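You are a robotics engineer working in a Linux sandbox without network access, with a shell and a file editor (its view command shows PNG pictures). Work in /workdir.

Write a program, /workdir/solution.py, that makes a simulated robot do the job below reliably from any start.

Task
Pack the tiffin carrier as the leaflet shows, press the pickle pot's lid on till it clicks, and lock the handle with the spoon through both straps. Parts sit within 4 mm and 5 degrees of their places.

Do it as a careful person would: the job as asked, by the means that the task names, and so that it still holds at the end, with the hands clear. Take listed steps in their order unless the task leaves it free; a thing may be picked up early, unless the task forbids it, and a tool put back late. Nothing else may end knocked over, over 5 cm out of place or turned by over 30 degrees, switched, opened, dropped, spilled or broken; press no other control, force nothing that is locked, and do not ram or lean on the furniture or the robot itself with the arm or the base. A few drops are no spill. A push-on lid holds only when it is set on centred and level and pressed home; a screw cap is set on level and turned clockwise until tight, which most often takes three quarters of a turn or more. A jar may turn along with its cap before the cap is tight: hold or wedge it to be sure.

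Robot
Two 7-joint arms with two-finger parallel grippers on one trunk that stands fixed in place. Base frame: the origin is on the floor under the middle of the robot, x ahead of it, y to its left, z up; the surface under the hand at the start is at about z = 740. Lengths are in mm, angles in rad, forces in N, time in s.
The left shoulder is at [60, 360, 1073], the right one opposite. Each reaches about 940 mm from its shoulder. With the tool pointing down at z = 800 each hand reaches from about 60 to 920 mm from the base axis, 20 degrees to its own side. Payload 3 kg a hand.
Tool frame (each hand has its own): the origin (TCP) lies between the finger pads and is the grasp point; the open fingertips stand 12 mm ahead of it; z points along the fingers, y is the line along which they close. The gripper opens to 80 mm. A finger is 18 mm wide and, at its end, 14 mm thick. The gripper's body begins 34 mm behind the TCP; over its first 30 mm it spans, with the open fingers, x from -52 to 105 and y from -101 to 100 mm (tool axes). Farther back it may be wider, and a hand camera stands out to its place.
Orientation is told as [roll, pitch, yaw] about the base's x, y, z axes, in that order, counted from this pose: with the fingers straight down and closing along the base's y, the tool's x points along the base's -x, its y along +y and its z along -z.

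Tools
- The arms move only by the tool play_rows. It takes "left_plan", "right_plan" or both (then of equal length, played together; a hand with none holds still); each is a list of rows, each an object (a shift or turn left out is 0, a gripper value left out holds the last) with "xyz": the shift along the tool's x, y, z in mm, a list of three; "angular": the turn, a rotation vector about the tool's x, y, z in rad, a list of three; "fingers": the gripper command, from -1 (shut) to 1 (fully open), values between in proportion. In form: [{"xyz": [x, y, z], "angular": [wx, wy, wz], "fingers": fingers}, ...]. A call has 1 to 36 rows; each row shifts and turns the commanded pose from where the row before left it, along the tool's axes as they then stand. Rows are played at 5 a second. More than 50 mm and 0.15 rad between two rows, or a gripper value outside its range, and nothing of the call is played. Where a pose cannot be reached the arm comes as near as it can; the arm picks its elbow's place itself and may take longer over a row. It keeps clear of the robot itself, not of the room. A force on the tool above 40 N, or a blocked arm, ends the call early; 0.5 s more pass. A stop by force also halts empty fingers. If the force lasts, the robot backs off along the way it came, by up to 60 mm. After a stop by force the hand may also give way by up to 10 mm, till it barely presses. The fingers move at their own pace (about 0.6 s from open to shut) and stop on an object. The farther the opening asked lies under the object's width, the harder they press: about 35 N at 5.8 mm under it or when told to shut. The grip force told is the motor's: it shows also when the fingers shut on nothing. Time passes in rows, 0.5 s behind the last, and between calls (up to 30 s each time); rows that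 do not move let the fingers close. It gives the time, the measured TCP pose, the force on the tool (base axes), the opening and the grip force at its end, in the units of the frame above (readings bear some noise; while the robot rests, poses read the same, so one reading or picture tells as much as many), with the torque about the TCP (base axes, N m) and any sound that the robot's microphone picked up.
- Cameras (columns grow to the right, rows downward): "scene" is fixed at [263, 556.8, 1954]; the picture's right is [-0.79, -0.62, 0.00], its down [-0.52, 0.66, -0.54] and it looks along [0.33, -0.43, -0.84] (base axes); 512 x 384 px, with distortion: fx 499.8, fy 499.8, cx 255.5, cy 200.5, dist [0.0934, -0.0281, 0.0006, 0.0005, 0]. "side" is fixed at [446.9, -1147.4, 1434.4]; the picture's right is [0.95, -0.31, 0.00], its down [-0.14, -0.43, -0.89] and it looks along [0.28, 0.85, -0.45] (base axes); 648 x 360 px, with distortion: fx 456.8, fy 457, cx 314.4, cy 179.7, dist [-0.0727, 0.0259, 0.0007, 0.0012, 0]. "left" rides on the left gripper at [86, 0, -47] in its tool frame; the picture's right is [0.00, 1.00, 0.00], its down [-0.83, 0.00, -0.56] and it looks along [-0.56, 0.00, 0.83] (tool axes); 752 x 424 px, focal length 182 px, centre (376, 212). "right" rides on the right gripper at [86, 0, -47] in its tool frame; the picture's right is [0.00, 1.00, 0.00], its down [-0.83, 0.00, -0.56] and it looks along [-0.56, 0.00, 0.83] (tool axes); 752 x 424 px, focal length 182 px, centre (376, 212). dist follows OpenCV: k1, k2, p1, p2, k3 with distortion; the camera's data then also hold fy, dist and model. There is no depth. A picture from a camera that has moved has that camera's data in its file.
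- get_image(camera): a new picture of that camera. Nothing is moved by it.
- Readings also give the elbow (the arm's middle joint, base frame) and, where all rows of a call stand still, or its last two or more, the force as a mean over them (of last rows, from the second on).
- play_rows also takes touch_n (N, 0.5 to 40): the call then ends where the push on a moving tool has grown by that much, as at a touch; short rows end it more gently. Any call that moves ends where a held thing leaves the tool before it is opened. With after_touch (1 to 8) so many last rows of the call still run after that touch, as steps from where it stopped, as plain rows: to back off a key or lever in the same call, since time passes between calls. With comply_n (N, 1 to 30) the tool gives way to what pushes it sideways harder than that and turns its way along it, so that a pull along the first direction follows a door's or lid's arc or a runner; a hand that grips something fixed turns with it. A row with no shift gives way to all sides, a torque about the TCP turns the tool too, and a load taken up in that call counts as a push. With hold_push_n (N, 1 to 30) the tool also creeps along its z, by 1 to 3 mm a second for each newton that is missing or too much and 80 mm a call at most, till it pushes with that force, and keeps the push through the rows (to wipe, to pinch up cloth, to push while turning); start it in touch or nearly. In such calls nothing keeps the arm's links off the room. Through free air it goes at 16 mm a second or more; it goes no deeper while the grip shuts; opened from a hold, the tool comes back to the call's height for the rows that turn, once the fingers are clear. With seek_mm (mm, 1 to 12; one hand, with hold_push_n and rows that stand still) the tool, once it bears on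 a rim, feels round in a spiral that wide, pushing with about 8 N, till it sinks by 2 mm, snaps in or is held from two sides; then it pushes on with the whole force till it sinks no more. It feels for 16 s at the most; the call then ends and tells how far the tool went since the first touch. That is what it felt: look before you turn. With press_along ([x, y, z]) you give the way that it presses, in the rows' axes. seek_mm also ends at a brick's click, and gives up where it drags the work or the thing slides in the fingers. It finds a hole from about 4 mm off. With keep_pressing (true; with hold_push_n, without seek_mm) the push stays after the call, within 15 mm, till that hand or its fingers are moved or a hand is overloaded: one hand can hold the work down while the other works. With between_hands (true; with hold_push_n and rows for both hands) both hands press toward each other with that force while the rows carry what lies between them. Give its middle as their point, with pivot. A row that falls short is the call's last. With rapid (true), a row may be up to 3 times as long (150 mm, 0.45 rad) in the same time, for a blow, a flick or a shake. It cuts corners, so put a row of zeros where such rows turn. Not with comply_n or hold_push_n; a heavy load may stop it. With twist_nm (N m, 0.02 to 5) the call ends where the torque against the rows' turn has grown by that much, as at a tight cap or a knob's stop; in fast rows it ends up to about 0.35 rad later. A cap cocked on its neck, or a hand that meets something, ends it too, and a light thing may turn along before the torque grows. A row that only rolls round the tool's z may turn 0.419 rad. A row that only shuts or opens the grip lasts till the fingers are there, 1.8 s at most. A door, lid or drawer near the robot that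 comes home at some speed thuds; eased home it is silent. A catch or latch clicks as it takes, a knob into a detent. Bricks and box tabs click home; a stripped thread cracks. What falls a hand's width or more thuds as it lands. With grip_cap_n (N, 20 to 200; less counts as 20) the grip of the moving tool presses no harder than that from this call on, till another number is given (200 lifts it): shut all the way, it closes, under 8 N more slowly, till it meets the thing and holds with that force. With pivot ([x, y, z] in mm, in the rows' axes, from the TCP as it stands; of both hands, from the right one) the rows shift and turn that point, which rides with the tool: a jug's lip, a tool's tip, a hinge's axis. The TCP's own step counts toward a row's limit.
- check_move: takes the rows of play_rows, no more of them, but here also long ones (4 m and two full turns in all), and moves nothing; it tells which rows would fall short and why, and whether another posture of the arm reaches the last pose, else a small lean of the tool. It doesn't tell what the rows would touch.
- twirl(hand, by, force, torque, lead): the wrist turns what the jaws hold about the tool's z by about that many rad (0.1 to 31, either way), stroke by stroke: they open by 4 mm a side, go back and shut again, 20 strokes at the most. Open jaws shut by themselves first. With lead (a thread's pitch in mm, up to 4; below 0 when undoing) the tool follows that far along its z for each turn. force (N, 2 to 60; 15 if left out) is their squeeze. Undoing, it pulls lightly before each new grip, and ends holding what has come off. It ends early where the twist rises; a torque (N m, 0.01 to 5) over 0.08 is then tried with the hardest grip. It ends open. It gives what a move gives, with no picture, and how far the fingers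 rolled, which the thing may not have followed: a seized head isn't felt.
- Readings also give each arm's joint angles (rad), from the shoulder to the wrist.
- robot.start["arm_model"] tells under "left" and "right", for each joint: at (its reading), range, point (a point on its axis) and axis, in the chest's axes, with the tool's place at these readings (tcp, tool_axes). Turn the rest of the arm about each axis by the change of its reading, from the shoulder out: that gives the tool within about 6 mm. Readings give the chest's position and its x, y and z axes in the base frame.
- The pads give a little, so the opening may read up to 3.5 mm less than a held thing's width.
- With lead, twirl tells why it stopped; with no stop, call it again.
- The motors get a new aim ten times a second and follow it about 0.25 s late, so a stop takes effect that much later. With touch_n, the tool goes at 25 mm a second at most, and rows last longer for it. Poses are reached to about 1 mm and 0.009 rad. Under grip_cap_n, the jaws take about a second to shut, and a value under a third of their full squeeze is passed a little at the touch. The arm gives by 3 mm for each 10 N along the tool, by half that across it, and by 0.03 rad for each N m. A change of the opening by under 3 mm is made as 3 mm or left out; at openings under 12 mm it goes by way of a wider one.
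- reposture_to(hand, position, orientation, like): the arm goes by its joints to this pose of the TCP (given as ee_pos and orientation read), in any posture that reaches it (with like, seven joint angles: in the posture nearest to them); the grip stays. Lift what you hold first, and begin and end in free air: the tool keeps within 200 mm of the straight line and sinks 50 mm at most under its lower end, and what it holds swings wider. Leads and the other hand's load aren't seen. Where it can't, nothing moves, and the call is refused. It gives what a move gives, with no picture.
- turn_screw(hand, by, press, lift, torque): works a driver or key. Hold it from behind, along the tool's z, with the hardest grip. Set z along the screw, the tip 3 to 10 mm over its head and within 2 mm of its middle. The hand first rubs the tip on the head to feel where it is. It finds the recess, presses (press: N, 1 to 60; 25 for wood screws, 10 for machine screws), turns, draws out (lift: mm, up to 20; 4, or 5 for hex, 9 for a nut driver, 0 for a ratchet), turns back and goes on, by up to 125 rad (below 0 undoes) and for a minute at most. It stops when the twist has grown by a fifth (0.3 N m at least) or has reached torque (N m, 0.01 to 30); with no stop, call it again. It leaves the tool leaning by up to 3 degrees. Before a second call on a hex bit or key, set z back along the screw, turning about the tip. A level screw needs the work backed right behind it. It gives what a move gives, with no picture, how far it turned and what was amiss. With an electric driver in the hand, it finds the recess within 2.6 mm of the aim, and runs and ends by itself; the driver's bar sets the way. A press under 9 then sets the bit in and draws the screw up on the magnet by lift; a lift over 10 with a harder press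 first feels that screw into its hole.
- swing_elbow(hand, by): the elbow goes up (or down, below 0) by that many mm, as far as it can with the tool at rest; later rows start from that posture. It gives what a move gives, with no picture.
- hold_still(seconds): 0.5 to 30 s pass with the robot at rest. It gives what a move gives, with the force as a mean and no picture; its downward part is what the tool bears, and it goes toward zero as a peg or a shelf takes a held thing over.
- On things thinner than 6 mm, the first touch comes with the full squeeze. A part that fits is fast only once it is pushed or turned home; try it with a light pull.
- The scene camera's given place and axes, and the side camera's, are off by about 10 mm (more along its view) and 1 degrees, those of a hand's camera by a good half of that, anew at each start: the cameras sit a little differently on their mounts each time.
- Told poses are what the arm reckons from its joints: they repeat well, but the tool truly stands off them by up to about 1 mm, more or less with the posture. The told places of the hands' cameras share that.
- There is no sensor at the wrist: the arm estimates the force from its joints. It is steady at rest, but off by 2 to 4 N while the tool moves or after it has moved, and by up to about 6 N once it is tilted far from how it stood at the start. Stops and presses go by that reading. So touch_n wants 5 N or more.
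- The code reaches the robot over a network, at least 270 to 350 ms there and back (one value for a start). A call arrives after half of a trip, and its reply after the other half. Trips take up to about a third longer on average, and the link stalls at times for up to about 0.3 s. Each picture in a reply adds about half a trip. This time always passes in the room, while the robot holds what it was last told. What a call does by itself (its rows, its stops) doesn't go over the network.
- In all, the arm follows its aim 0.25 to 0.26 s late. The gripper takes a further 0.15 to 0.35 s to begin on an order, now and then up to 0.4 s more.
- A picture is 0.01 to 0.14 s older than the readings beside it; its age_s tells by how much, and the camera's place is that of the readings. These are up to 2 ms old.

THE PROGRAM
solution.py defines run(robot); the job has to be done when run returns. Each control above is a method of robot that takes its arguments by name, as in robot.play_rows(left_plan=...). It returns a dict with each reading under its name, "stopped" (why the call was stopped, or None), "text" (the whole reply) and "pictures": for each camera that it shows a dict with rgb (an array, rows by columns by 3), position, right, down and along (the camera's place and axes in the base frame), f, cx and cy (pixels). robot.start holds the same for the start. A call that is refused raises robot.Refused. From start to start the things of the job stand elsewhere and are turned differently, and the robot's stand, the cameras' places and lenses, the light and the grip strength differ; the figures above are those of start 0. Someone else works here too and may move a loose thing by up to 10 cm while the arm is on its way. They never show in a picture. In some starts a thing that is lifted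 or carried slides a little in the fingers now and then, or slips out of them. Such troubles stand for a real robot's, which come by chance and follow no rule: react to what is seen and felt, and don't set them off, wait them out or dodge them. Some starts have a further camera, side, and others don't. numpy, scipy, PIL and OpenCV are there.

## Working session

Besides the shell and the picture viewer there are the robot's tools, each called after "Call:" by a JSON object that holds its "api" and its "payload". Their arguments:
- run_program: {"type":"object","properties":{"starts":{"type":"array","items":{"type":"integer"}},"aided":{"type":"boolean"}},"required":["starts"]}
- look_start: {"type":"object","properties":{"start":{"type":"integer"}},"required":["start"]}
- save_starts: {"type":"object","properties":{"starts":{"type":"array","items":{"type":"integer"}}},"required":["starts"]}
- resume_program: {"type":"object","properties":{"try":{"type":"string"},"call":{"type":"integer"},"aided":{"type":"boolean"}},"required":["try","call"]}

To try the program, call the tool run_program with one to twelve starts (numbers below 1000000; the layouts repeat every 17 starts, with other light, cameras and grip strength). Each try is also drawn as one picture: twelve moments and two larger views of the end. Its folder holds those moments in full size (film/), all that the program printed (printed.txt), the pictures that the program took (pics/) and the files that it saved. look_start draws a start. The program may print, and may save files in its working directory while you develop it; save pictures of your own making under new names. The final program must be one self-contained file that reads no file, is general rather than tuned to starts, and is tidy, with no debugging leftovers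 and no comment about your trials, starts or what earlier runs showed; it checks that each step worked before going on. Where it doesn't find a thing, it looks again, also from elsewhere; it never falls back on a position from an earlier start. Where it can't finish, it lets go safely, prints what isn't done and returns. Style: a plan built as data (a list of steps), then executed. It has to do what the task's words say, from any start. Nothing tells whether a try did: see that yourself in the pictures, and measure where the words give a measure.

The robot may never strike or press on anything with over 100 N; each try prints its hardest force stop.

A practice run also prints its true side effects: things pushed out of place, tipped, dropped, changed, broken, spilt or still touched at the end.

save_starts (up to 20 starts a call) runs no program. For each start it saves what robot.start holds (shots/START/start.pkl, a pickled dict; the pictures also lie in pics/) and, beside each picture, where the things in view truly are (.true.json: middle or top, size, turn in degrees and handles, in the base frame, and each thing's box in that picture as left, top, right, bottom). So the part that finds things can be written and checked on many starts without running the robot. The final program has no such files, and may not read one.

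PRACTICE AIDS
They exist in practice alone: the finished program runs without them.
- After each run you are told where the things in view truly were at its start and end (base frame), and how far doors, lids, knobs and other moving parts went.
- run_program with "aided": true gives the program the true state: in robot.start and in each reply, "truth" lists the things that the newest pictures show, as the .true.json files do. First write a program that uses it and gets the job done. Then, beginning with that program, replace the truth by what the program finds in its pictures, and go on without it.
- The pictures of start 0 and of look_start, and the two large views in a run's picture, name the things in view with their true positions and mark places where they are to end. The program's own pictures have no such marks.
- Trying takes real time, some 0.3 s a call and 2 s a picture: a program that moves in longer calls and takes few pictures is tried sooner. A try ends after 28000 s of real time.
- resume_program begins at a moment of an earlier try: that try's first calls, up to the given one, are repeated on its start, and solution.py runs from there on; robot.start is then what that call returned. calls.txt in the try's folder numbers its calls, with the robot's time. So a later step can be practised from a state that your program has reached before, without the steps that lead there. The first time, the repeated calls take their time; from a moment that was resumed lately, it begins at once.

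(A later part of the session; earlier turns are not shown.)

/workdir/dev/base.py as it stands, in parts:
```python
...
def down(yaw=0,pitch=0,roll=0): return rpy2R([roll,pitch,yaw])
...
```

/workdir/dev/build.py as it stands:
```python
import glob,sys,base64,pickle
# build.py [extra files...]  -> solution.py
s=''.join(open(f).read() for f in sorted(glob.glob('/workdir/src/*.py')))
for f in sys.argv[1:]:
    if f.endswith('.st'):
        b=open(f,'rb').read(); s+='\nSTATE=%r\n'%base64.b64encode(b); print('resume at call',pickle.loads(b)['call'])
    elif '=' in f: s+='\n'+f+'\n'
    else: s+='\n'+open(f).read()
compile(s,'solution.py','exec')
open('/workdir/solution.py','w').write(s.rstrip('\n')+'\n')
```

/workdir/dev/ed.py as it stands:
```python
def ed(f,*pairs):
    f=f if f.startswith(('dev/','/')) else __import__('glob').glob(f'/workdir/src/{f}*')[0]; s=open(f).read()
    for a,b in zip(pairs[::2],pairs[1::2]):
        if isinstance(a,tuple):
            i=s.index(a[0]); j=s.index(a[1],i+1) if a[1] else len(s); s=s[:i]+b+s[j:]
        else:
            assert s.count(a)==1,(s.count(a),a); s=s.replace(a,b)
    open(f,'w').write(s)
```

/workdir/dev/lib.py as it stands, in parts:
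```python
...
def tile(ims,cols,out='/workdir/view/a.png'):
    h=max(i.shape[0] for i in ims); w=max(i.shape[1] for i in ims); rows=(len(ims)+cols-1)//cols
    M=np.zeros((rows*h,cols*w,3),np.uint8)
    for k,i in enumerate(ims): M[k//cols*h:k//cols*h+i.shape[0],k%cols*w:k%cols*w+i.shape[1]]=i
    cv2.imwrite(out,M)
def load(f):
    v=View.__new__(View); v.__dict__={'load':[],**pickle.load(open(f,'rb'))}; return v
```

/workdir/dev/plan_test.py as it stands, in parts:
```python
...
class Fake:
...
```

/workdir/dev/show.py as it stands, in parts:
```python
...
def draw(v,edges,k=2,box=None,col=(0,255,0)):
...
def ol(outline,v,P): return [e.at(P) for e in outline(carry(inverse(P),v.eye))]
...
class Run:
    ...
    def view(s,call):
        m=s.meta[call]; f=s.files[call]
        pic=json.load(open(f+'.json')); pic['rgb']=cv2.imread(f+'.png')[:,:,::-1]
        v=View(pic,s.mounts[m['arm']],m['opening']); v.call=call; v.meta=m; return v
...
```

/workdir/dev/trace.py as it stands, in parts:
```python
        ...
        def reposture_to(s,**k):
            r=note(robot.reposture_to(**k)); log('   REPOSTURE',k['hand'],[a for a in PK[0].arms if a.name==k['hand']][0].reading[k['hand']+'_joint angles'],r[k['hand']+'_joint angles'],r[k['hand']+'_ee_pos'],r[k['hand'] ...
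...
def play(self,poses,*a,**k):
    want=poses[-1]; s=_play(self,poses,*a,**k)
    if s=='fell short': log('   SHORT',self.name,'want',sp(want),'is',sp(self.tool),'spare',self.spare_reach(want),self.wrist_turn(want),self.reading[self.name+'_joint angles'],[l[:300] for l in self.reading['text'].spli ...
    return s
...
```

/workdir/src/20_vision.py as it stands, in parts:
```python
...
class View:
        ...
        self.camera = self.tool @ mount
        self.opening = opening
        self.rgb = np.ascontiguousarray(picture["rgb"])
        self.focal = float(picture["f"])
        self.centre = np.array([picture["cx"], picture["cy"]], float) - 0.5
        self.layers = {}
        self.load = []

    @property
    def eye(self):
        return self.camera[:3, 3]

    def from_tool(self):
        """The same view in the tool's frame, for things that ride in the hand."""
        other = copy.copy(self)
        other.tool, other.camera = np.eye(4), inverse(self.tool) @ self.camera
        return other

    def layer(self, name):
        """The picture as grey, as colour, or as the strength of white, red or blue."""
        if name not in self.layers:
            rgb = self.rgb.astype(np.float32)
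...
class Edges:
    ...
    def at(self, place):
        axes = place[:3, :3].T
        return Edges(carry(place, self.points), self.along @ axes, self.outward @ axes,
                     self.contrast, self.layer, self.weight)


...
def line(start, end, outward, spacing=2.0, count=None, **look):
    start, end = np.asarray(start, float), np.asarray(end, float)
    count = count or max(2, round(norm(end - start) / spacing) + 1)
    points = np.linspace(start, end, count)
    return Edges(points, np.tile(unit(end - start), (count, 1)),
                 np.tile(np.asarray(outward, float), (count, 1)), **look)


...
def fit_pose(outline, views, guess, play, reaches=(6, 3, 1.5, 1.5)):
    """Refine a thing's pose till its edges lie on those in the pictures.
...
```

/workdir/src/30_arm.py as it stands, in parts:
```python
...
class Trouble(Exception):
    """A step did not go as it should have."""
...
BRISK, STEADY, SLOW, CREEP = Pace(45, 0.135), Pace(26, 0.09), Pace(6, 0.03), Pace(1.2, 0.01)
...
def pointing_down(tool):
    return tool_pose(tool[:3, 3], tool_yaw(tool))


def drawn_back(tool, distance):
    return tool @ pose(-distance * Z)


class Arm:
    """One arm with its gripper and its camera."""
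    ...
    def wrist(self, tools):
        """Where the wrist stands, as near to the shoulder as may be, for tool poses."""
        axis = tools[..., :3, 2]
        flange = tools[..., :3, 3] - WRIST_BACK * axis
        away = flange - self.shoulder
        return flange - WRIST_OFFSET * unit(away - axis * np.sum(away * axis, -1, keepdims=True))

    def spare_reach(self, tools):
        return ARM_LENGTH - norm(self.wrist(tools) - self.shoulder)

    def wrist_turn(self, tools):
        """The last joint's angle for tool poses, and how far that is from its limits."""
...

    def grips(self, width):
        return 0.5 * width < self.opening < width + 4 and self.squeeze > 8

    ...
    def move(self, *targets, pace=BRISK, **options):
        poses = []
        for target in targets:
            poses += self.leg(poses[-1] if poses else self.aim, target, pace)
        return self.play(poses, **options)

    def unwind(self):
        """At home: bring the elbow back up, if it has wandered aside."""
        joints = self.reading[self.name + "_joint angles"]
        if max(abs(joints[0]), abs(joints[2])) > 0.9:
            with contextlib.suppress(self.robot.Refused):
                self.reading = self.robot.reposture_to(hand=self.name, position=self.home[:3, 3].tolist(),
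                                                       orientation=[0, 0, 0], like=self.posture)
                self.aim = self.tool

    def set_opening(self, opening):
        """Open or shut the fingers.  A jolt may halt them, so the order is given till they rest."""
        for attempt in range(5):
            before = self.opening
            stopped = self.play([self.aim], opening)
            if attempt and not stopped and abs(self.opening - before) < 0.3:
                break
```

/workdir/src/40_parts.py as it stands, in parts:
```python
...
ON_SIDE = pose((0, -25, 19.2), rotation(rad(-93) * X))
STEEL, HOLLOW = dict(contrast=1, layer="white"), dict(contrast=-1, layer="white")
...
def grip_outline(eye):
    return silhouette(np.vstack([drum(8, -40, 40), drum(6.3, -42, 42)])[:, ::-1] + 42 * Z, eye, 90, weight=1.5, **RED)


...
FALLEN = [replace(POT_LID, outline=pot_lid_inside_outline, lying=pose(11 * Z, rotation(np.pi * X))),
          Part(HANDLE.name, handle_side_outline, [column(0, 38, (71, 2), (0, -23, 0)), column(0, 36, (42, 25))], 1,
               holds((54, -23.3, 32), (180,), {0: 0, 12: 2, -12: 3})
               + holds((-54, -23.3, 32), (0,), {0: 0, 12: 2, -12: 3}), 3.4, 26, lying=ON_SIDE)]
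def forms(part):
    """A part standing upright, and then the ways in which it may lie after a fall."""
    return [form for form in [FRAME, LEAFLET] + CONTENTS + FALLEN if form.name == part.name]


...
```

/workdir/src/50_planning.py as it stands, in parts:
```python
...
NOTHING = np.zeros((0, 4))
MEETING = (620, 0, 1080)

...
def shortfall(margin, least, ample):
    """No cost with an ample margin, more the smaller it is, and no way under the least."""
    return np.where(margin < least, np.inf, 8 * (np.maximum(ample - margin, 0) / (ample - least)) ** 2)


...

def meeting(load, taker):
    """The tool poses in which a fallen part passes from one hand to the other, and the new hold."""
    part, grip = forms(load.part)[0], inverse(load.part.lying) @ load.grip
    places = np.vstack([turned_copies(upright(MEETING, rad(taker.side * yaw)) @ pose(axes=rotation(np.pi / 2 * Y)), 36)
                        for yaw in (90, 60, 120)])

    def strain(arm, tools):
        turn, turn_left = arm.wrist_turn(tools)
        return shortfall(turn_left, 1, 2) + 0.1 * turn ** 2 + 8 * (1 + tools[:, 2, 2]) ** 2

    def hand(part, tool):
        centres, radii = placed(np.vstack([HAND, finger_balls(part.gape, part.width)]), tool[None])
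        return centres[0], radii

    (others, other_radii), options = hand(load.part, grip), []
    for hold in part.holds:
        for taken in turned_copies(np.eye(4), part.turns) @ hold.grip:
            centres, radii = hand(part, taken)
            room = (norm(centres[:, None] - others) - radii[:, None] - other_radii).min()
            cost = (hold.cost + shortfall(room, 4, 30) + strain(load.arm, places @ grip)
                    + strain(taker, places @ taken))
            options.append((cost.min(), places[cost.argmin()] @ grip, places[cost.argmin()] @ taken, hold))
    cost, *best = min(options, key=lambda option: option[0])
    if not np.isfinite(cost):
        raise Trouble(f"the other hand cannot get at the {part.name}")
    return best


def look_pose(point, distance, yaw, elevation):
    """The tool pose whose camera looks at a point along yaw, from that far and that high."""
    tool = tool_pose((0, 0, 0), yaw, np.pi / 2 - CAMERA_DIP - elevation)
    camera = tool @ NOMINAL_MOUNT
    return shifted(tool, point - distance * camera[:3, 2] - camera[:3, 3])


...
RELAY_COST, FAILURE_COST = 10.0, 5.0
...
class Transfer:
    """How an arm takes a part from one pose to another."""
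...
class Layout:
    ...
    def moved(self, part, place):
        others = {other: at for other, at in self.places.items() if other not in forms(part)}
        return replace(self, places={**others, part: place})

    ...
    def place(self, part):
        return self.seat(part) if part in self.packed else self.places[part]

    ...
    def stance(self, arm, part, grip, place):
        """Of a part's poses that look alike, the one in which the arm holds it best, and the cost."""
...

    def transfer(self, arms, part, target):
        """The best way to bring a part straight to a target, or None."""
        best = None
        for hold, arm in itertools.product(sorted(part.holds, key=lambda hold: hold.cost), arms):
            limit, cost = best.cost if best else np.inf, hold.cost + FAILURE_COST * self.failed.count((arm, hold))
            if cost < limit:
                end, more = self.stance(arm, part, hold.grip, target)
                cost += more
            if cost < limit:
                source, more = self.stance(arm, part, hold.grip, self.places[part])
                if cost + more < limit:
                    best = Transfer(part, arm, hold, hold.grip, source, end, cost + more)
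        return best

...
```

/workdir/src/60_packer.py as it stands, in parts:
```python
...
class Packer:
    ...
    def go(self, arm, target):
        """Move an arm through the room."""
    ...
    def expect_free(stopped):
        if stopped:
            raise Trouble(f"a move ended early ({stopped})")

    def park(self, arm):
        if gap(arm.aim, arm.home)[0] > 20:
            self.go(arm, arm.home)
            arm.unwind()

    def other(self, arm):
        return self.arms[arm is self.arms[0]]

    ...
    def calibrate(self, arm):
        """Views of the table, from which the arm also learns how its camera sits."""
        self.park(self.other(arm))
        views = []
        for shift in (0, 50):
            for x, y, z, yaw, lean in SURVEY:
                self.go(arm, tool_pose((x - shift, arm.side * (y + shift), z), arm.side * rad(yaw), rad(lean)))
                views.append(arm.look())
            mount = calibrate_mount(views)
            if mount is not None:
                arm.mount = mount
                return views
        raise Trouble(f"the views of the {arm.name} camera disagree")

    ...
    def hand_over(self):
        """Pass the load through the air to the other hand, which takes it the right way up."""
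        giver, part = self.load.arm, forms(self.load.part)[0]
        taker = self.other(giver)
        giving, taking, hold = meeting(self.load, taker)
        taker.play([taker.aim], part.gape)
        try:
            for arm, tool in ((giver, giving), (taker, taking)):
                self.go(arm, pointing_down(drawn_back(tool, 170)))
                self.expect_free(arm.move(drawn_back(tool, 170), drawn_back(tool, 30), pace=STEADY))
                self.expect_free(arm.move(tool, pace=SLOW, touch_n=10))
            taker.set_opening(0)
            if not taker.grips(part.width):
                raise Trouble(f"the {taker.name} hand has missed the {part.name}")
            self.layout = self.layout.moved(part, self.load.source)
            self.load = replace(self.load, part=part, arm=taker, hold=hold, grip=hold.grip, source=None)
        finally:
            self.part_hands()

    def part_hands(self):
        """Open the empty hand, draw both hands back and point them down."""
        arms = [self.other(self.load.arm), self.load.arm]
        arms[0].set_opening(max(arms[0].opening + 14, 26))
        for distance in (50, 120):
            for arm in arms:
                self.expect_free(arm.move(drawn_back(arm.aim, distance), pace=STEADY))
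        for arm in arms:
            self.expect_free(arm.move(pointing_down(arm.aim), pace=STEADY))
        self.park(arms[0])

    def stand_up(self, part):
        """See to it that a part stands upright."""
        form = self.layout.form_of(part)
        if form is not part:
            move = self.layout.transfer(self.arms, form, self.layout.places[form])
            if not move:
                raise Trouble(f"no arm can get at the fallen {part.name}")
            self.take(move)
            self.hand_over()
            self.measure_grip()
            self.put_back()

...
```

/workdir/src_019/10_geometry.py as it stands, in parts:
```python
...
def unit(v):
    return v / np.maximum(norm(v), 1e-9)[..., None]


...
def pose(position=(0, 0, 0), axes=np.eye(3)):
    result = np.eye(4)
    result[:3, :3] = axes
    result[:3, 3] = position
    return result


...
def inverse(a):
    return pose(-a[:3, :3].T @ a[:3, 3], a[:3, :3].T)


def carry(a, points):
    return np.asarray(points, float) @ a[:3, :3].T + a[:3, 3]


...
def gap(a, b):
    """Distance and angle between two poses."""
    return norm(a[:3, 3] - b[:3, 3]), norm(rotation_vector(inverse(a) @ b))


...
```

View /workdir/runs/021_start24/film.png

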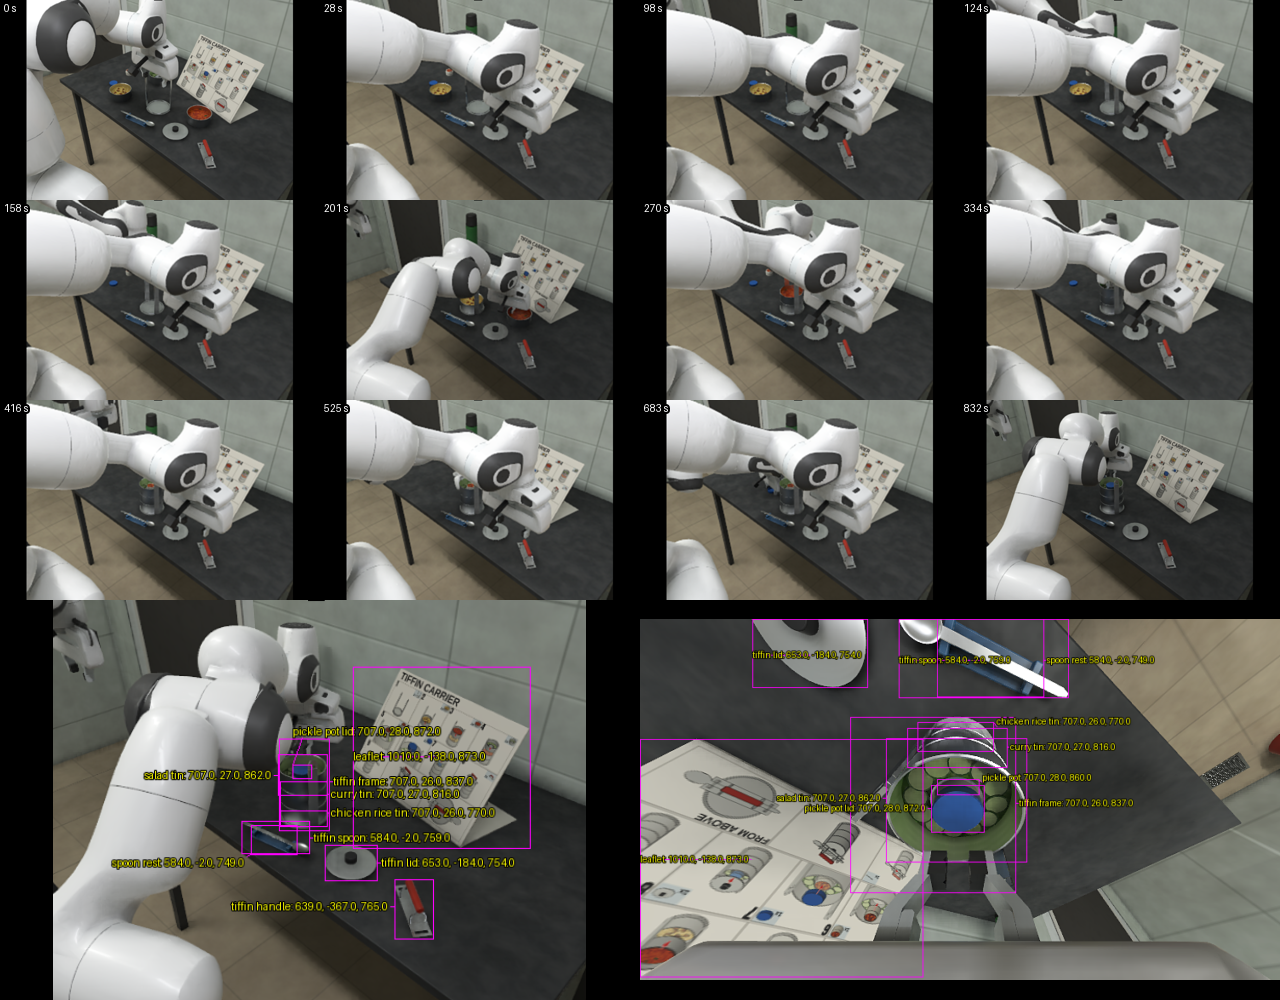

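```bash
cd /workdir; grep -v -E "take pot_lid|gauge|confirms" runs/021_start24/log.txt | cut -c1-200 | sed -n '39,52p'; python3 - <<'EOF'
import pickle
for j in pickle.load(open('/workdir/runs/021_start24/meta.pk','rb'))['JOINTS']:
    if 345<j[0]<372: print(*j)
EOF
```

```text
[328 613s]    locate pot_lid_inside d [ 0.7 -0.5  0.8] [-0.  -1.5 -0. ] 0.81/114 [807.5  91.  740.8] y90.0 t1.5 TRUE [808, 92, 746] z740 y-114 t180
[332 616s]    locate pot_lid_inside d [ 0.9 -0.6  0.8] [ 0.3 -2.1  0. ] 0.91/383 [807.7  91.3 740.8] y90.0 t2.1 TRUE [808, 92, 746] z740 y-114 t180
[334 620s] TAKE pot lid left lean -36.0 cost 21.0 to [807.7  91.3 740. ] y90.0 t0.0
[345 634s]    held [-0.5 -0.  -1.5] [-0.1 -0.5 -0. ] 0.70/74 disp1.8 o46.4 at [808.   91.6 754.5] y90.1 t0.2 TRUE [808, 93, 758] z752 y-114 t180
[347 640s]    STOP stopped in row 15 (left hand): the held thing left the tool; the comma [707.5, 241.2, 776.6] [419.5, -449.9, 1081.2]
[347 640s] TROUBLE a move ended early (stopped in row 15 (left hand): the held thing left the tool; the commanded pose is now the measured one)
[368 672s]  detect pot lid [734.5 215.2 741.9] y0.0 t0.0 0.97/199 TRUE [735, 216, 746] z740 y-149 t180
[368 672s]  detect pot lid [734.3 215.2 740.9] y0.0 t0.0 0.93/393 TRUE [735, 216, 746] z740 y-149 t180
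[368 672s] TAKE pot lid left lean -0.0 cost 0.0 to [734.3 215.2 740. ] y-10.0 t0.0
[379 688s]    held [ 0.7  0.1 -0.1] [ 0.1 -0.7 -0. ] 0.96/98 disp0.8 o46.1 at [733.5 215.1 754. ] y-10.0 t0.2 TRUE [735, 216, 760] z754 y-149 t180
[398 743s]    REPOSTURE left [1.775, 0.998, -2.224, 2.534, 0.742, 1.414, -0.888] [-0.096, -0.56, -0.134, 2.588, -0.082, 1.114, -0.171] [420.4, 449.9, 1080.1] [0.002, 0.004, 0.004]
[399 743s]    held [-1.8  0.  -1.6] [-0.3  0.4 -0. ] 0.81/39 disp2.5 o46.1 at [ 538.3 -139.9 1139.5] y60.0 t23.9 TRUE [537, -143, 1142] z1123 y111 t24
[401 749s]    held [-0.2 -0.  -0.1] [0.1 0.1 0. ] 0.94/45 disp0.3 o46.1 at [ 615.2 -283.2  753.7] y110.1 t0.1 TRUE [616, -283, 759] z753 y159 t1
[403 753s]    STOP stopped in row 8 (right hand): the force on the tool changed by as muc [420.4, 449.7, 1080.1] [616.0, -283.1, 755.1]
346 right [-0.278, -0.564, 0.03, 2.592, 0.016, 1.108, -0.258] [419.3, -450.1, 1081.3] [-0.003, -0.002, 0.0]
347 left [0.782, 1.304, -1.072, 1.326, 1.255, 1.593, 0.216] [707.5, 241.2, 776.6] [0.003, 0.428, 0.628]
348 right [-0.278, -0.564, 0.03, 2.594, 0.016, 1.108, -0.258] [419.2, -450.2, 1081.2] [-0.003, -0.002, 0.0]
349 right [-0.278, -0.564, 0.03, 2.594, 0.016, 1.108, -0.258] [419.2, -450.2, 1081.2] [-0.003, -0.002, 0.0]
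350 right [-0.274, -0.595, 0.026, 2.485, 0.012, 1.246, -0.257] [419.5, -450.1, 1131.6] [-0.003, -0.004, 0.0]
351 left [0.726, 1.257, -1.089, 1.253, 1.201, 1.658, 0.246] [724.4, 253.1, 822.4] [0.005, 0.428, 0.63]
352 right [-0.269, -0.581, 0.017, 2.169, 0.007, 1.55, -0.253] [418.7, -449.3, 1251.6] [-0.003, -0.004, 0.0]
353 left [0.511, 1.203, -1.105, 0.911, 1.14, 1.862, 0.363] [764.4, 282.2, 931.4] [0.005, 0.428, 0.63]
354 right [-0.269, -0.581, 0.017, 2.169, 0.007, 1.55, -0.253] [418.8, -449.2, 1251.4] [-0.003, -0.002, 0.0]
355 left [0.941, 1.18, -1.316, 1.438, 1.145, 1.388, 0.222] [764.9, 282.3, 931.6] [-0.002, -0.002, 0.628]
356 right [-0.257, -0.562, 0.012, 2.592, 0.005, 1.11, -0.248] [419.7, -449.5, 1081.3] [-0.003, 0.0, 0.0]
357 left [0.941, 1.182, -1.316, 1.436, 1.143, 1.388, 0.222] [764.9, 282.4, 931.4] [0.0, -0.002, 0.628]
358 left [0.941, 1.182, -1.316, 1.436, 1.143, 1.388, 0.222] [764.9, 282.4, 931.4] [0.0, -0.002, 0.628]
359 left [0.941, 1.182, -1.316, 1.436, 1.143, 1.388, 0.222] [764.9, 282.4, 931.4] [0.0, -0.002, 0.628]
360 left [0.941, 1.122, -1.375, 1.395, 1.093, 1.473, 0.243] [764.2, 281.8, 989.9] [-0.002, -0.002, 0.628]
361 right [-0.257, -0.562, 0.012, 2.592, 0.005, 1.11, -0.248] [419.8, -449.5, 1081.7] [-0.003, -0.002, 0.0]
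362 left [0.941, 1.122, -1.375, 1.393, 1.093, 1.475, 0.244] [764.2, 281.8, 990.0] [0.0, -0.002, 0.628]
363 left [0.845, 1.077, -1.29, 1.274, 0.909, 1.698, -0.44] [730.1, 290.9, 989.8] [0.001, 0.246, -0.105]
365 left [0.96, 0.887, -1.297, 1.686, 0.906, 1.292, -1.504] [713.7, 372.8, 990.0] [-0.006, -0.014, -0.972]
367 left [1.257, 1.1, -1.477, 1.677, 1.105, 1.426, 0.403] [697.2, 216.1, 990.0] [-0.002, -0.014, 0.768]
369 left [1.257, 1.098, -1.477, 1.676, 1.105, 1.426, 0.401] [697.3, 216.3, 990.3] [-0.003, -0.014, 0.768]
370 left [1.059, 1.176, -1.192, 1.552, 1.141, 1.234, -0.513] [734.7, 216.1, 862.9] [0.0, 0.004, -0.175]
```

```bash
cd /workdir; cat > /tmp/e.py <<'EOF'
exec(open('dev/ed.py').read())
ed('50','MEETING = (620, 0, 1080)','MEETING, APART = (600, 0, 1070), 170.0',
('    def strain(arm, tools):','    def hand(part, tool)'),
'''    def strain(arm, tools):
        turn, turn_left = arm.wrist_turn(tools)
        axis, far = tools[:, :3, 2], tools @ pose(-APART * Z)
        in_line = np.sum(axis * unit(arm.wrist(tools) - arm.shoulder - 300 * Z), 1)
        upright_far = np.array([pointing_down(tool) for tool in far])
        reach = np.min([arm.spare_reach(poses) for poses in (tools, far, upright_far)], 0)
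        return (shortfall(turn_left, 1, 2) + 0.1 * turn ** 2 + shortfall(reach, 30, 120)
                + shortfall(-in_line, -0.7, -0.2) + 8 * (1 + axis[:, 2]) ** 2)

''',
'''    (others, other_radii), options = hand(load.part, grip), []
''','''    (others, other_radii), giving, options = hand(load.part, grip), strain(load.arm, places @ grip), []
''',
('            cost = (hold.cost + shortfall(room, 4, 30)','    cost, *best'),
'''            if room > 4:
                cost = hold.cost + shortfall(room, 4, 30) + giving + strain(taker, places @ taken)
                options.append((cost.min(), places[cost.argmin()] @ grip, places[cost.argmin()] @ taken, hold))
''','min(options, key=lambda option: option[0])\n    if not np.isfinite(cost):\n        raise Trouble(f"the other','min(options, key=lambda option: option[0], default=[np.inf])\n    if not np.isfinite(cost):\n        raise Trouble(f"the other')
ed('30',('    def unwind(self):','    def set_opening'),
'''    def unwind(self):
        """At home: bring the elbow back up."""
        with contextlib.suppress(self.robot.Refused):
            self.reading = self.robot.reposture_to(hand=self.name, position=self.home[:3, 3].tolist(),
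                                                   orientation=[0, 0, 0], like=self.posture)
            self.aim = self.tool

''',
'''    def grips(self, width):''','''    @property
    def wound(self):
        """Whether the elbow has wandered aside."""
        return abs(self.reading[self.name + "_joint angles"][2]) > 0.7

    def grips(self, width):''')
ed('60','''            self.go(arm, arm.home)
            arm.unwind()
''','''            self.go(arm, arm.home)
            if arm.wound:
                arm.unwind()
''',
'''        self.park(self.other(arm))
        arm.play([arm.aim], part.gape)
        for height in (110''','''        self.park(self.other(arm))
        if arm.wound:
            self.park(arm)
        arm.play([arm.aim], part.gape)
        for height in (110''',
('        giving, taking, hold = meeting','    def stand_up'),
'''        giving, taking, hold = meeting(self.load, taker)
        tools = {giver: giving, taker: taking}
        taker.play([taker.aim], part.gape)
        for arm, tool in tools.items():
            self.go(arm, pointing_down(drawn_back(tool, APART)))
        try:
            for arm, tool in tools.items():
                self.expect_free(arm.move(drawn_back(tool, APART), drawn_back(tool, 30), pace=STEADY))
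                self.expect_free(arm.move(tool, pace=SLOW, touch_n=10))
            taker.set_opening(0)
            if not taker.grips(part.width):
                raise Trouble(f"the {taker.name} hand has missed the {part.name}")
            self.layout = self.layout.moved(part, self.load.source)
            self.load = replace(self.load, part=part, arm=taker, hold=hold, grip=hold.grip, source=None)
        finally:
            self.part_hands(tools)

    def part_hands(self, tools):
        """Open the empty hand, draw both hands back from the poses in which they meet and point them down."""
        arms = [self.other(self.load.arm), self.load.arm]
        arms[0].set_opening(max(arms[0].opening + 14, 26))
        for distance, arm in itertools.product((50, APART), arms):
            way_out = distance - gap(arm.aim, tools[arm])[0]
            if way_out > 5:
                self.expect_free(arm.move(drawn_back(arm.aim, way_out), pace=STEADY))
        for arm in arms:
            self.expect_free(arm.move(pointing_down(arm.aim), pace=STEADY))
        self.park(arms[0])

''')
EOF
python3 /tmp/e.py; cat > /tmp/s.py <<'EOF'
exec(open('/workdir/dev/plan_test.py').read().split("if __name__")[0])
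rb=Fake(0); A=[Arm(rb,'left'),Arm(rb,'right')]
for f in FALLEN:
  for h in f.holds:
    for g in (0,1):
        t=time.time()
        try: a,b,hold=meeting(Transfer(f,A[g],h,h.grip,None,None,0),A[1-g])
        except Trouble as e: print(e); continue
        print(f.name,h.grip[:3,3],h.cost,A[g].name,a[:3,2].round(2),'%.1f'%A[g].wrist_turn(a)[0],'|',b[:3,2].round(2),'%.1f'%A[1-g].wrist_turn(b)[0],hold.cost,'%.1fs'%(time.time()-t))
EOF
python3 /tmp/s.py
```

```text
pot lid [ 0.   0.  12.5] 0 left [ 0. -1. -0.] 0.2 | [-0.07  0.91 -0.4 ] -1.2 1.8 0.3s
pot lid [ 0.   0.  12.5] 0 right [0. 1. 0.] 0.2 | [-0.07 -0.91 -0.4 ] -1.2 1.8 0.3s
pot lid [ 0.   0.  12.5] 0.3 left [-0.04 -0.98 -0.2 ] -1.3 | [-0.  1. -0.] 0.2 0 0.3s
pot lid [ 0.   0.  12.5] 0.3 right [-0.04  0.98 -0.2 ] -1.3 | [-0. -1. -0.] 0.2 0 0.3s
pot lid [ 0.   0.  12.5] 1.8 left [-0.14 -0.91 -0.38] -1.0 | [-0.  1. -0.] 0.3 0 0.3s
pot lid [ 0.   0.  12.5] 1.8 right [-0.14  0.91 -0.38] -1.0 | [-0. -1. -0.] 0.3 0 0.3s
pot lid [ 0.   0.  12.5] 4 left [-0.2  -0.81 -0.55] -1.0 | [-0.  1. -0.] 0.2 0 0.3s
pot lid [ 0.   0.  12.5] 4 right [-0.2   0.81 -0.55] -1.0 | [-0. -1. -0.] 0.2 0 0.3s
pot lid [ 0.   0.  12.5] 6 left [ 0.2  -0.98 -0.07] 0.4 | [-0.14  0.91 -0.38] -1.0 1.8 0.3s
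pot lid [ 0.   0.  12.5] 6 right [ 0.2   0.98 -0.07] 0.4 | [-0.14 -0.91 -0.38] -1.0 1.8 0.3s
handle [ 54.  -23.3  32. ] 0 left [ 0.12 -0.13 -0.98] 0.1 | [ 0.11  0.99 -0.07] -0.1 1.5 0.1s
handle [ 54.  -23.3  32. ] 0 right [ 0.69 -0.34 -0.64] -2.0 | [-0.32 -0.93 -0.16] -0.9 2.5 0.1s
handle [ 54.  -23.3  32. ] 2 left [ 0.15 -0.15 -0.98] 0.1 | [0.1  0.99 0.  ] -0.0 1.5 0.1s
handle [ 54.  -23.3  32. ] 2 right [ 0.76 -0.38 -0.53] -1.9 | [-0.29 -0.95 -0.08] -1.2 2.5 0.1s
handle [ 54.  -23.3  32. ] 3 left [ 0.09 -0.11 -0.99] 0.1 | [0.05 1.   0.07] -0.5 3.5 0.0s
handle [ 54.  -23.3  32. ] 3 right [0.93 0.05 0.37] -1.1 | [-0.42 -0.86 -0.28] -1.7 6 0.0s
handle [-54.  -23.3  32. ] 0 left [ 0.69  0.34 -0.64] -2.0 | [-0.32  0.93 -0.16] -0.9 2.5 0.1s
handle [-54.  -23.3  32. ] 0 right [ 0.12  0.13 -0.98] 0.1 | [ 0.11 -0.99 -0.07] -0.1 1.5 0.1s
handle [-54.  -23.3  32. ] 2 left [ 0.76  0.38 -0.53] -1.9 | [-0.29  0.95 -0.08] -1.2 2.5 0.1s
handle [-54.  -23.3  32. ] 2 right [ 0.15  0.15 -0.98] 0.1 | [ 0.1  -0.99 -0.  ] -0.0 1.5 0.1s
handle [-54.  -23.3  32. ] 3 left [ 0.93 -0.05  0.37] -1.1 | [-0.42  0.86 -0.28] -1.7 6 0.0s
handle [-54.  -23.3  32. ] 3 right [ 0.09  0.11 -0.99] 0.1 | [ 0.05 -1.    0.07] -0.5 3.5 0.0s
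```

```bash
cd /workdir; cat > /tmp/e.py <<'EOF'
exec(open('dev/ed.py').read())
ed('50',
('def meeting(load, taker):','    places = np.vstack'),
'''def meeting(fallen, grip, giver, taker):
    """How a fallen part passes from one hand to the other: the cost, both tool poses and the new hold."""
    part, grip = forms(fallen)[0], inverse(fallen.lying) @ grip
''',
'hand(load.part, grip), strain(load.arm, places @ grip), []','hand(fallen, grip), strain(giver, places @ grip), []',
('    cost, *best = min(','\n\ndef look_pose'),
'''    return min(options, key=lambda option: option[0], default=(np.inf, None, None, None))
''',
'''hold.cost + FAILURE_COST * self.failed.count((arm, hold))
''','''self.hold_cost(arm, hold)
''',
'''    def transfer(self, arms''','''    def hold_cost(self, arm, hold):
        return hold.cost + FAILURE_COST * self.failed.count((arm, hold))

    def pick_up(self, arms, fallen):
        """The best way to take a fallen part up so as to hand it over, or None."""
        best = None
        for hold, (arm, other) in itertools.product(fallen.holds, (arms, arms[::-1])):
            source, cost = self.stance(arm, fallen, hold.grip, self.places[fallen])
            cost += self.hold_cost(arm, hold) + meeting(fallen, hold.grip, arm, other)[0]
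            if cost < (best.cost if best else np.inf):
                best = Transfer(fallen, arm, hold, hold.grip, source, source, cost)
        return best

    def transfer(self, arms''')
ed('60','''        giving, taking, hold = meeting(self.load, taker)
''','''        cost, giving, taking, hold = meeting(self.load.part, self.load.grip, giver, taker)
        if not np.isfinite(cost):
            raise Trouble(f"the {taker.name} hand cannot get at the {part.name}")
''','self.layout.transfer(self.arms, form, self.layout.places[form])','self.layout.pick_up(self.arms, form)')
EOF
python3 /tmp/e.py; python3 dev/build.py dev/trace.py runs/020_start24/state_6.st AT=209 UPTO=8 'PRE="pk.layout=pk.layout.moved(POT_LID,upright((803,121,740))); pk.astray=[POT_LID]; pk.arms[0].set_opening(60); pk.recover()"'; ls runs/018_start5; grep "=====" runs/018_start5/log.txt
```

```text
resume at call 197
calls.txt
film
film.png
log.txt
meta.pk
pics
printed.txt
solution.py
state_1.st
state_2.st
state_3.st
state_4.st
state_5.st
state_6.st
state_7.st
state_8.st
state_9.st
[0 0s] ===== 0 find the parts
[27 76s] ===== 1 stand the frame where both hands reach it
[49 112s] ===== 2 set the rice tin in the frame
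[86 168s] ===== 3 set the curry tin on the rice tin
[123 220s] ===== 4 set the salad tin on the curry tin
[159 271s] ===== 5 set the pickle pot in the salad tin
[195 324s] ===== 6 lay the pot's lid on the pot
[229 371s] ===== 7 press the pot's lid on till it clicks
[245 397s] ===== 8 lay the tiffin lid on the salad tin
[276 440s] ===== 9 slip the handle over both straps
```

Call:
{"api": "resume_program", "payload": {"try": "020_start24", "call": 209, "aided": true}}

```text
start 24: the program ran to its end; ended at 550 s after 106 calls; force stops 0; side effects: none; picture: runs/022_start24/film.png
truly, at the start (base frame, mm): tiffin frame middle [730.0, 1.0, 837.0], turned -57.0 degrees; chicken rice tin middle [658.0, 214.0, 766.0], turned -37.0 degrees; curry tin middle [790.0, -207.0, 766.0], turned 178.0 degrees; salad tin middle [919.0, 189.0, 766.0], turned -147.0 degrees; pickle pot middle [846.0, 370.0, 754.0], turned 6.0 degrees; tiffin lid middle [653.0, -184.0, 754.0], turned 3.0 degrees; tiffin handle middle [639.0, -367.0, 765.0], turned 53.0 degrees; tiffin spoon middle [584.0, -2.0, 759.0], turned -79.0 degrees; pickle pot lid middle [709.0, 347.0, 746.0], turned 91.0 degrees; spoon rest middle [584.0, -2.0, 749.0], turned -79.0 degrees
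truly, at the end (base frame, mm): tiffin frame middle [707.0, 26.0, 837.0], turned -110.0 degrees; chicken rice tin middle [707.0, 26.0, 770.0], turned -126.0 degrees; curry tin middle [707.0, 26.0, 816.0], turned -133.0 degrees; salad tin middle [707.0, 27.0, 862.0], turned -96.0 degrees; pickle pot middle [707.0, 28.0, 860.0], turned -63.0 degrees; tiffin lid middle [653.0, -184.0, 754.0], turned 3.0 degrees; tiffin handle middle [639.0, -367.0, 765.0], turned 53.0 degrees; tiffin spoon middle [584.0, -2.0, 759.0], turned -79.0 degrees; pickle pot lid middle [707.0, 28.0, 872.0], turned -161.0 degrees; spoon rest middle [584.0, -2.0, 749.0], turned -79.0 degrees; leaflet middle [1010.0, -138.0, 873.0], turned -101.0 degrees
done
```

```bash
cd /workdir; grep -E "LIMIT|SHORT|STOP|TAKE|REPOS" runs/022_start24/log.txt | cut -c1-200; python3 dev/build.py dev/trace.py runs/018_start5/state_9.st AT=311 UPTO=10 'PRE="pk.layout=pk.layout.moved(HANDLE,upright((800,-300,740))); pk.astray=[HANDLE]; pk.arms[1].set_opening(60); pk.recover()"'
```

```text
[220 385s] TAKE pot lid left lean -36.0 cost 20.3 to [809.3 101.5 740. ] y90.0 t0.0
[255 468s]    STOP stopped in row 9 (right hand): the force on the tool changed by as muc [422.4, 449.5, 1082.5] [614.7, -282.7, 752.6]
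[263 476s] TAKE pot lid right lean -12.0 cost 6.6 to [706.1  25.6 867.5] y110.1 t0.0
[269 489s]    STOP stopped in row 9 (right hand): the force on the tool changed by as muc [422.4, 449.5, 1082.5] [617.3, -284.5, 754.0]
[289 516s]    STOP stopped in row 13 (right hand): the force on the tool changed by as mu [422.4, 449.5, 1082.5] [706.5, 28.6, 881.4]
[308 540s]    STOP stopped in row 8 (right hand): the force on the tool changed by as muc [422.4, 449.5, 1082.5] [707.0, 28.3, 891.2]
[312 547s]    SHORT right want [707.   28.3 916.2] y-150.0 t179.8 is [707.1  28.1 903.4] y-149.9 t179.8 spare 50.60780704945353 (np.float64(0.016987775410628236), np.float64(2.0600122245893715)) [0.41
resume at call 276
```

Call:
{"api": "resume_program", "payload": {"try": "018_start5", "call": 311, "aided": true}}

```text
start 5: the program ran to its end; ended at 642 s after 85 calls; force stops 0; side effects: none; picture: runs/023_start5/film.png
truly, at the start (base frame, mm): tiffin frame middle [775.0, -163.0, 837.0], turned -8.0 degrees; chicken rice tin middle [652.0, 23.0, 766.0], turned -63.0 degrees; curry tin middle [843.0, -380.0, 766.0], turned 13.0 degrees; salad tin middle [825.0, 30.0, 766.0], turned 60.0 degrees; pickle pot middle [604.0, 157.0, 754.0], turned -136.0 degrees; tiffin lid middle [670.0, -385.0, 754.0], turned -12.0 degrees; tiffin handle middle [648.0, -578.0, 765.0], turned 160.0 degrees; tiffin spoon middle [655.0, -192.0, 759.0], turned -87.0 degrees; pickle pot lid middle [685.0, 263.0, 746.0], turned 37.0 degrees; spoon rest middle [655.0, -192.0, 749.0], turned -87.0 degrees
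truly, at the end (base frame, mm): tiffin frame middle [734.0, -92.0, 837.0], turned 69.0 degrees; chicken rice tin middle [734.0, -92.0, 770.0], turned -35.0 degrees; curry tin middle [733.0, -92.0, 816.0], turned 52.0 degrees; salad tin middle [733.0, -92.0, 862.0], turned 73.0 degrees; pickle pot middle [733.0, -92.0, 860.0], turned -148.0 degrees; tiffin lid middle [734.0, -91.0, 896.0], turned 18.0 degrees; tiffin handle middle [733.0, -92.0, 935.0], turned 68.0 degrees; tiffin spoon middle [655.0, -192.0, 759.0], turned -87.0 degrees; pickle pot lid middle [733.0, -92.0, 872.0], turned -36.0 degrees; spoon rest middle [655.0, -192.0, 749.0], turned -87.0 degrees; leaflet middle [1052.0, -57.0, 873.0], turned -83.0 degrees
done
```

```bash
cd /workdir; cut -c1-210 runs/023_start5/log.txt | head -24; sed -n '24,60p' runs/022_start24/log.txt | grep -B3 -A3 "^\[269" | cut -c1-200
```

```text
[312 494s]    MOVED tiffin handle [648.0, -578.0, 765.0] [810.0, -316.0, 758.0] yaw 160.0 -155.0 tilt 93
[322 510s]  detect handle None TRUE [810, -316, 758] z738 y-155 t93
[322 510s]  detect handle [ 809.4 -315.1  741.3] y24.8 t0.0 0.80/433 TRUE [810, -316, 758] z738 y-155 t93
[322 510s] ===== 9 slip the handle over both straps
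[322 510s] TAKE handle right lean -0.0 cost 10.8 to [ 809.4 -315.1  740. ] y24.8 t0.0
[325 519s]    take handle d [ 4.9 -4.6  0.6] [ 0.   0.  -0.1] 0.21/50 [ 815.8 -317.3  740.6] y24.7 t0.0 TRUE [810, -316, 758] z738 y-155 t93
[325 519s]    take handle_side d [0.7 0.1 0.1] [ 0.  0. -0.] 0.74/132 [ 810.  -314.8  740.1] y24.8 t0.0 TRUE [810, -316, 758] z738 y-155 t93
[327 521s]    take handle d [ 3.7 -3.7  1.2] [ 0.   0.  -0.2] 0.17/73 [ 814.9 -316.6  741.2] y24.6 t0.0 TRUE [810, -316, 758] z738 y-155 t93
[327 521s]    take handle_side d [ 0.1 -0.  -0. ] [0.  0.  0.1] 0.68/215 [ 810.1 -314.7  740. ] y24.8 t0.0 TRUE [810, -316, 758] z738 y-155 t93
[327 521s]      confirms 0.59/82
[329 524s]    take handle d [ 0.6 -3.6  0.5] [ 0.   0.  -0.3] 0.12/76 [ 812.1 -317.8  740.5] y24.5 t0.0 TRUE [810, -316, 758] z738 y-155 t93
[329 524s]    take handle_side d [-0.7 -0.6  0.8] [ 0.   0.  -0.1] 0.63/288 [ 809.7 -315.5  740.8] y24.8 t0.0 TRUE [810, -316, 758] z738 y-155 t93
[329 524s]      confirms 0.54/71
[330 526s]    MOVED tiffin handle [810.0, -316.0, 758.0] [810.0, -316.0, 759.0] yaw -155.0 -155.0 tilt 90
[333 529s]    held [-0.5  0.1  1.7] [1.6 0.6 0. ] 0.59/64 disp3.0 o4.0 at [ 809.3 -315.3  753.2] y24.8 t0.1 TRUE [810, -316, 772] z753 y-155 t90
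[352 575s]    held [ 1.5  0.9 -1.7] [1.2 0.5 0.2] 0.88/116 disp3.3 o15.8 at [ 577.5  200.7 1046.7] y-2.8 t24.1 TRUE [570, 202, 1070] z1018 y178 t24
[354 580s]    held [-0.   0.2  0.3] [ 0.2 -0.1  0. ] 0.97/126 disp0.6 o15.8 at [664.6 127.7 753.4] y0.0 t0.2 TRUE [665, 128, 779] z754 y-180 t0
[356 584s]    STOP stopped in row 11 (left hand): the force on the tool changed by as muc [664.4, 128.5, 779.6] [420.7, -450.5, 1081.4]
[360 588s]    locate handle d [ 0.4  0.  -0.9] [-0.   0.1 -0.1] 0.94/197 [665.8 128.  739.1] y-0.1 t0.1 TRUE [667, 129, 765] z740 y-180 t0
[364 592s]    locate handle d [ 0.5  0.1 -1.1] [0. 0. 0.] 0.93/608 [665.9 128.1 738.9] y0.0 t0.0 TRUE [667, 129, 765] z740 y-180 t0
[364 592s] TAKE handle right lean -12.0 cost 1.2 to [733.  -91.5 910. ] y68.8 t0.0
[368 603s]    take handle d [-0.7 -1.   1.1] [ 0.  0. -0.] 0.61/140 [666.6 129.2 741.1] y180.0 t0.0 TRUE [667, 129, 765] z740 y-180 t0
[368 603s]    take handle_side d [-1.3  5.9 -0.1] [ 0.  0. -0.] 0.22/49 [667.2 122.2 739.9] y180.0 t0.0 TRUE [667, 129, 765] z740 y-180 t0
[368 603s]      confirms 0.60/139
```

```bash
cd /workdir; cat > /tmp/s.py <<'EOF'
exec(open('/workdir/dev/show.py').read())
r=Run('023_start5'); ims=[]
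for c in (325,327,329):
    v=r.view(c); P=[f for f in r.fits if f[0]==c and f[1]=='take'][1][4]
    ims.append(draw(v,ol(handle_side_outline,v,P),3,(296,60,456,300)))
tile(ims,3)
EOF
python3 /tmp/s.py
```

```text
(no output)
```

View /workdir/view/a.png

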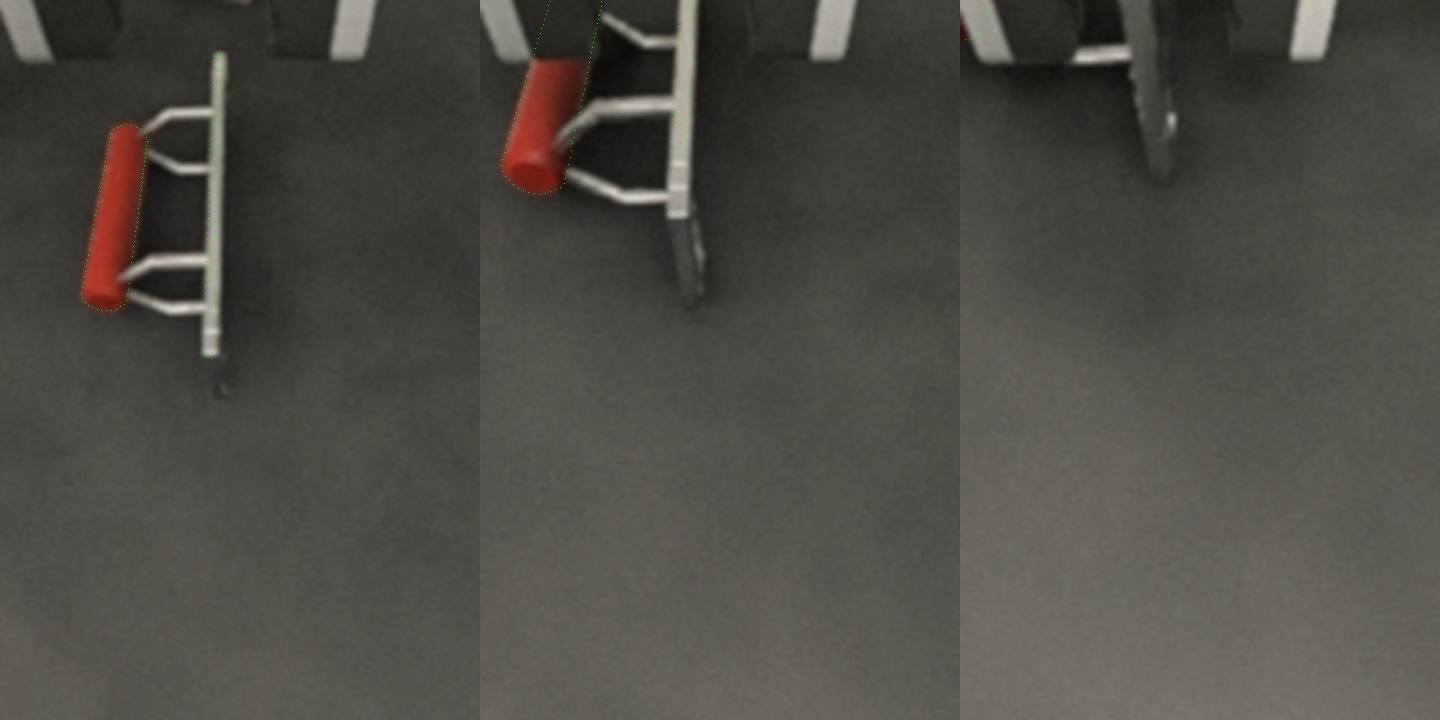

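```bash
cd /workdir; cat > /tmp/s.py <<'EOF'
exec(open('/workdir/dev/show.py').read())
r=Run('023_start5'); ims=[]
def mk(lo,hi,y):
  def o(eye):
    edges = [grip_outline(carry(inverse(ON_SIDE), eye))]
    for sign,face in ((-1,lo), (1,hi)):
        edges += [line((-69, -y, face), (69, -y, face), sign * Z, 3, **STEEL),
                  line((sign * 71, -y, 1), (sign * 71, -y, 3), sign * X, 1, weight=2, **STEEL)]
    return [part.at(ON_SIDE) for part in edges]
  return o
vs=[r.view(c) for c in (325,327,329)]; P=[f for f in r.fits if f[0]==329 and f[1]=='take'][1][4]
for a in [(0,3.4,19),(0,4,19),(-.3,4.3,19),(-.5,4,19),(-.5,4.5,19),(-.3,4.3,18.5),(-.3,4.3,19.5),(-.8,4.2,19.3)]:
    f=fit_pose(mk(*a),vs,P,(6,6,2,0,0,.08)); print(a,round(f.share,2),f.place[:3,3],[round(fit_pose(mk(*a),[v],f.place,(1,1,1,0,0,0),(2,1.5)).share,2) for v in vs])
EOF
python3 /tmp/s.py; grep -h -o '"name": "tiffin \(lid\|spoon\)".\{0,140\}' shots/0/pics/*scene.true.json | head -3; python3 -c "
import json
for t in json.load(open('/workdir/shots/0/pics/000_scene.true.json'))['things']: print(t['name'],t['size'],t['foot_top_z'])"; grep ===== runs/020_start21/log.txt
```

```text
(0, 3.4, 19) 0.62 [ 809.561 -315.697  740.943] [0.78, 0.58, 0.52]
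(0, 4, 19) 0.77 [ 809.608 -315.984  740.816] [0.87, 0.82, 0.7]
(-0.3, 4.3, 19) 0.73 [ 809.771 -315.727  740.629] [0.91, 0.84, 0.69]
(-0.5, 4, 19) 0.76 [ 809.902 -315.413  740.468] [0.9, 0.84, 0.7]
(-0.5, 4.5, 19) 0.73 [ 809.74  -315.659  740.659] [0.88, 0.82, 0.51]
(-0.3, 4.3, 18.5) 0.77 [ 809.701 -315.693  740.719] [0.9, 0.88, 0.73]
(-0.3, 4.3, 19.5) 0.72 [ 809.78  -315.8    740.631] [0.86, 0.8, 0.6]
(-0.8, 4.2, 19.3) 0.75 [ 809.964 -315.275  740.406] [0.89, 0.83, 0.51]
"name": "tiffin lid", "centre": [661.0, -288.0, 754.0], "size": [115.0, 115.0, 28.0], "yaw": -31.0, "tilt": 0, "foot_top_z": [740.0, 768.0], "box": [311, 150, 3
"name": "tiffin spoon", "centre": [653.0, -28.0, 759.0], "size": [200.0, 29.0, 6.0], "yaw": -75.0, "tilt": 0, "foot_top_z": [756.0, 761.0], "box": [280, 195, 297,
tiffin frame [124.0, 124.0, 195.0] [740.0, 935.0]
chicken rice tin [115.0, 115.0, 52.0] [740.0, 792.0]
curry tin [115.0, 115.0, 52.0] [740.0, 792.0]
salad tin [115.0, 115.0, 52.0] [740.0, 792.0]
pickle pot [44.0, 44.0, 28.0] [740.0, 768.0]
tiffin lid [115.0, 115.0, 28.0] [740.0, 768.0]
tiffin handle [142.0, 38.0, 50.0] [740.0, 790.0]
tiffin spoon [200.0, 29.0, 6.0] [756.0, 761.0]
pickle pot lid [48.0, 48.0, 11.0] [740.0, 751.0]
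spoon rest [120.0, 32.0, 18.0] [740.0, 758.0]
[0 0s] ===== 0 find the parts
[27 79s] ===== 1 stand the frame where both hands reach it
[50 127s] ===== 2 set the rice tin in the frame
[87 181s] ===== 3 set the curry tin on the rice tin
[125 234s] ===== 4 set the salad tin on the curry tin
[161 286s] ===== 5 set the pickle pot in the salad tin
[196 332s] ===== 6 lay the pot's lid on the pot
[229 376s] ===== 7 press the pot's lid on till it clicks
[247 400s] ===== 8 lay the tiffin lid on the salad tin
[278 443s] ===== 9 slip the handle over both straps
[309 490s] ===== 10 lock the handle with the spoon
[367 562s] ===== 11 take the hands away
```

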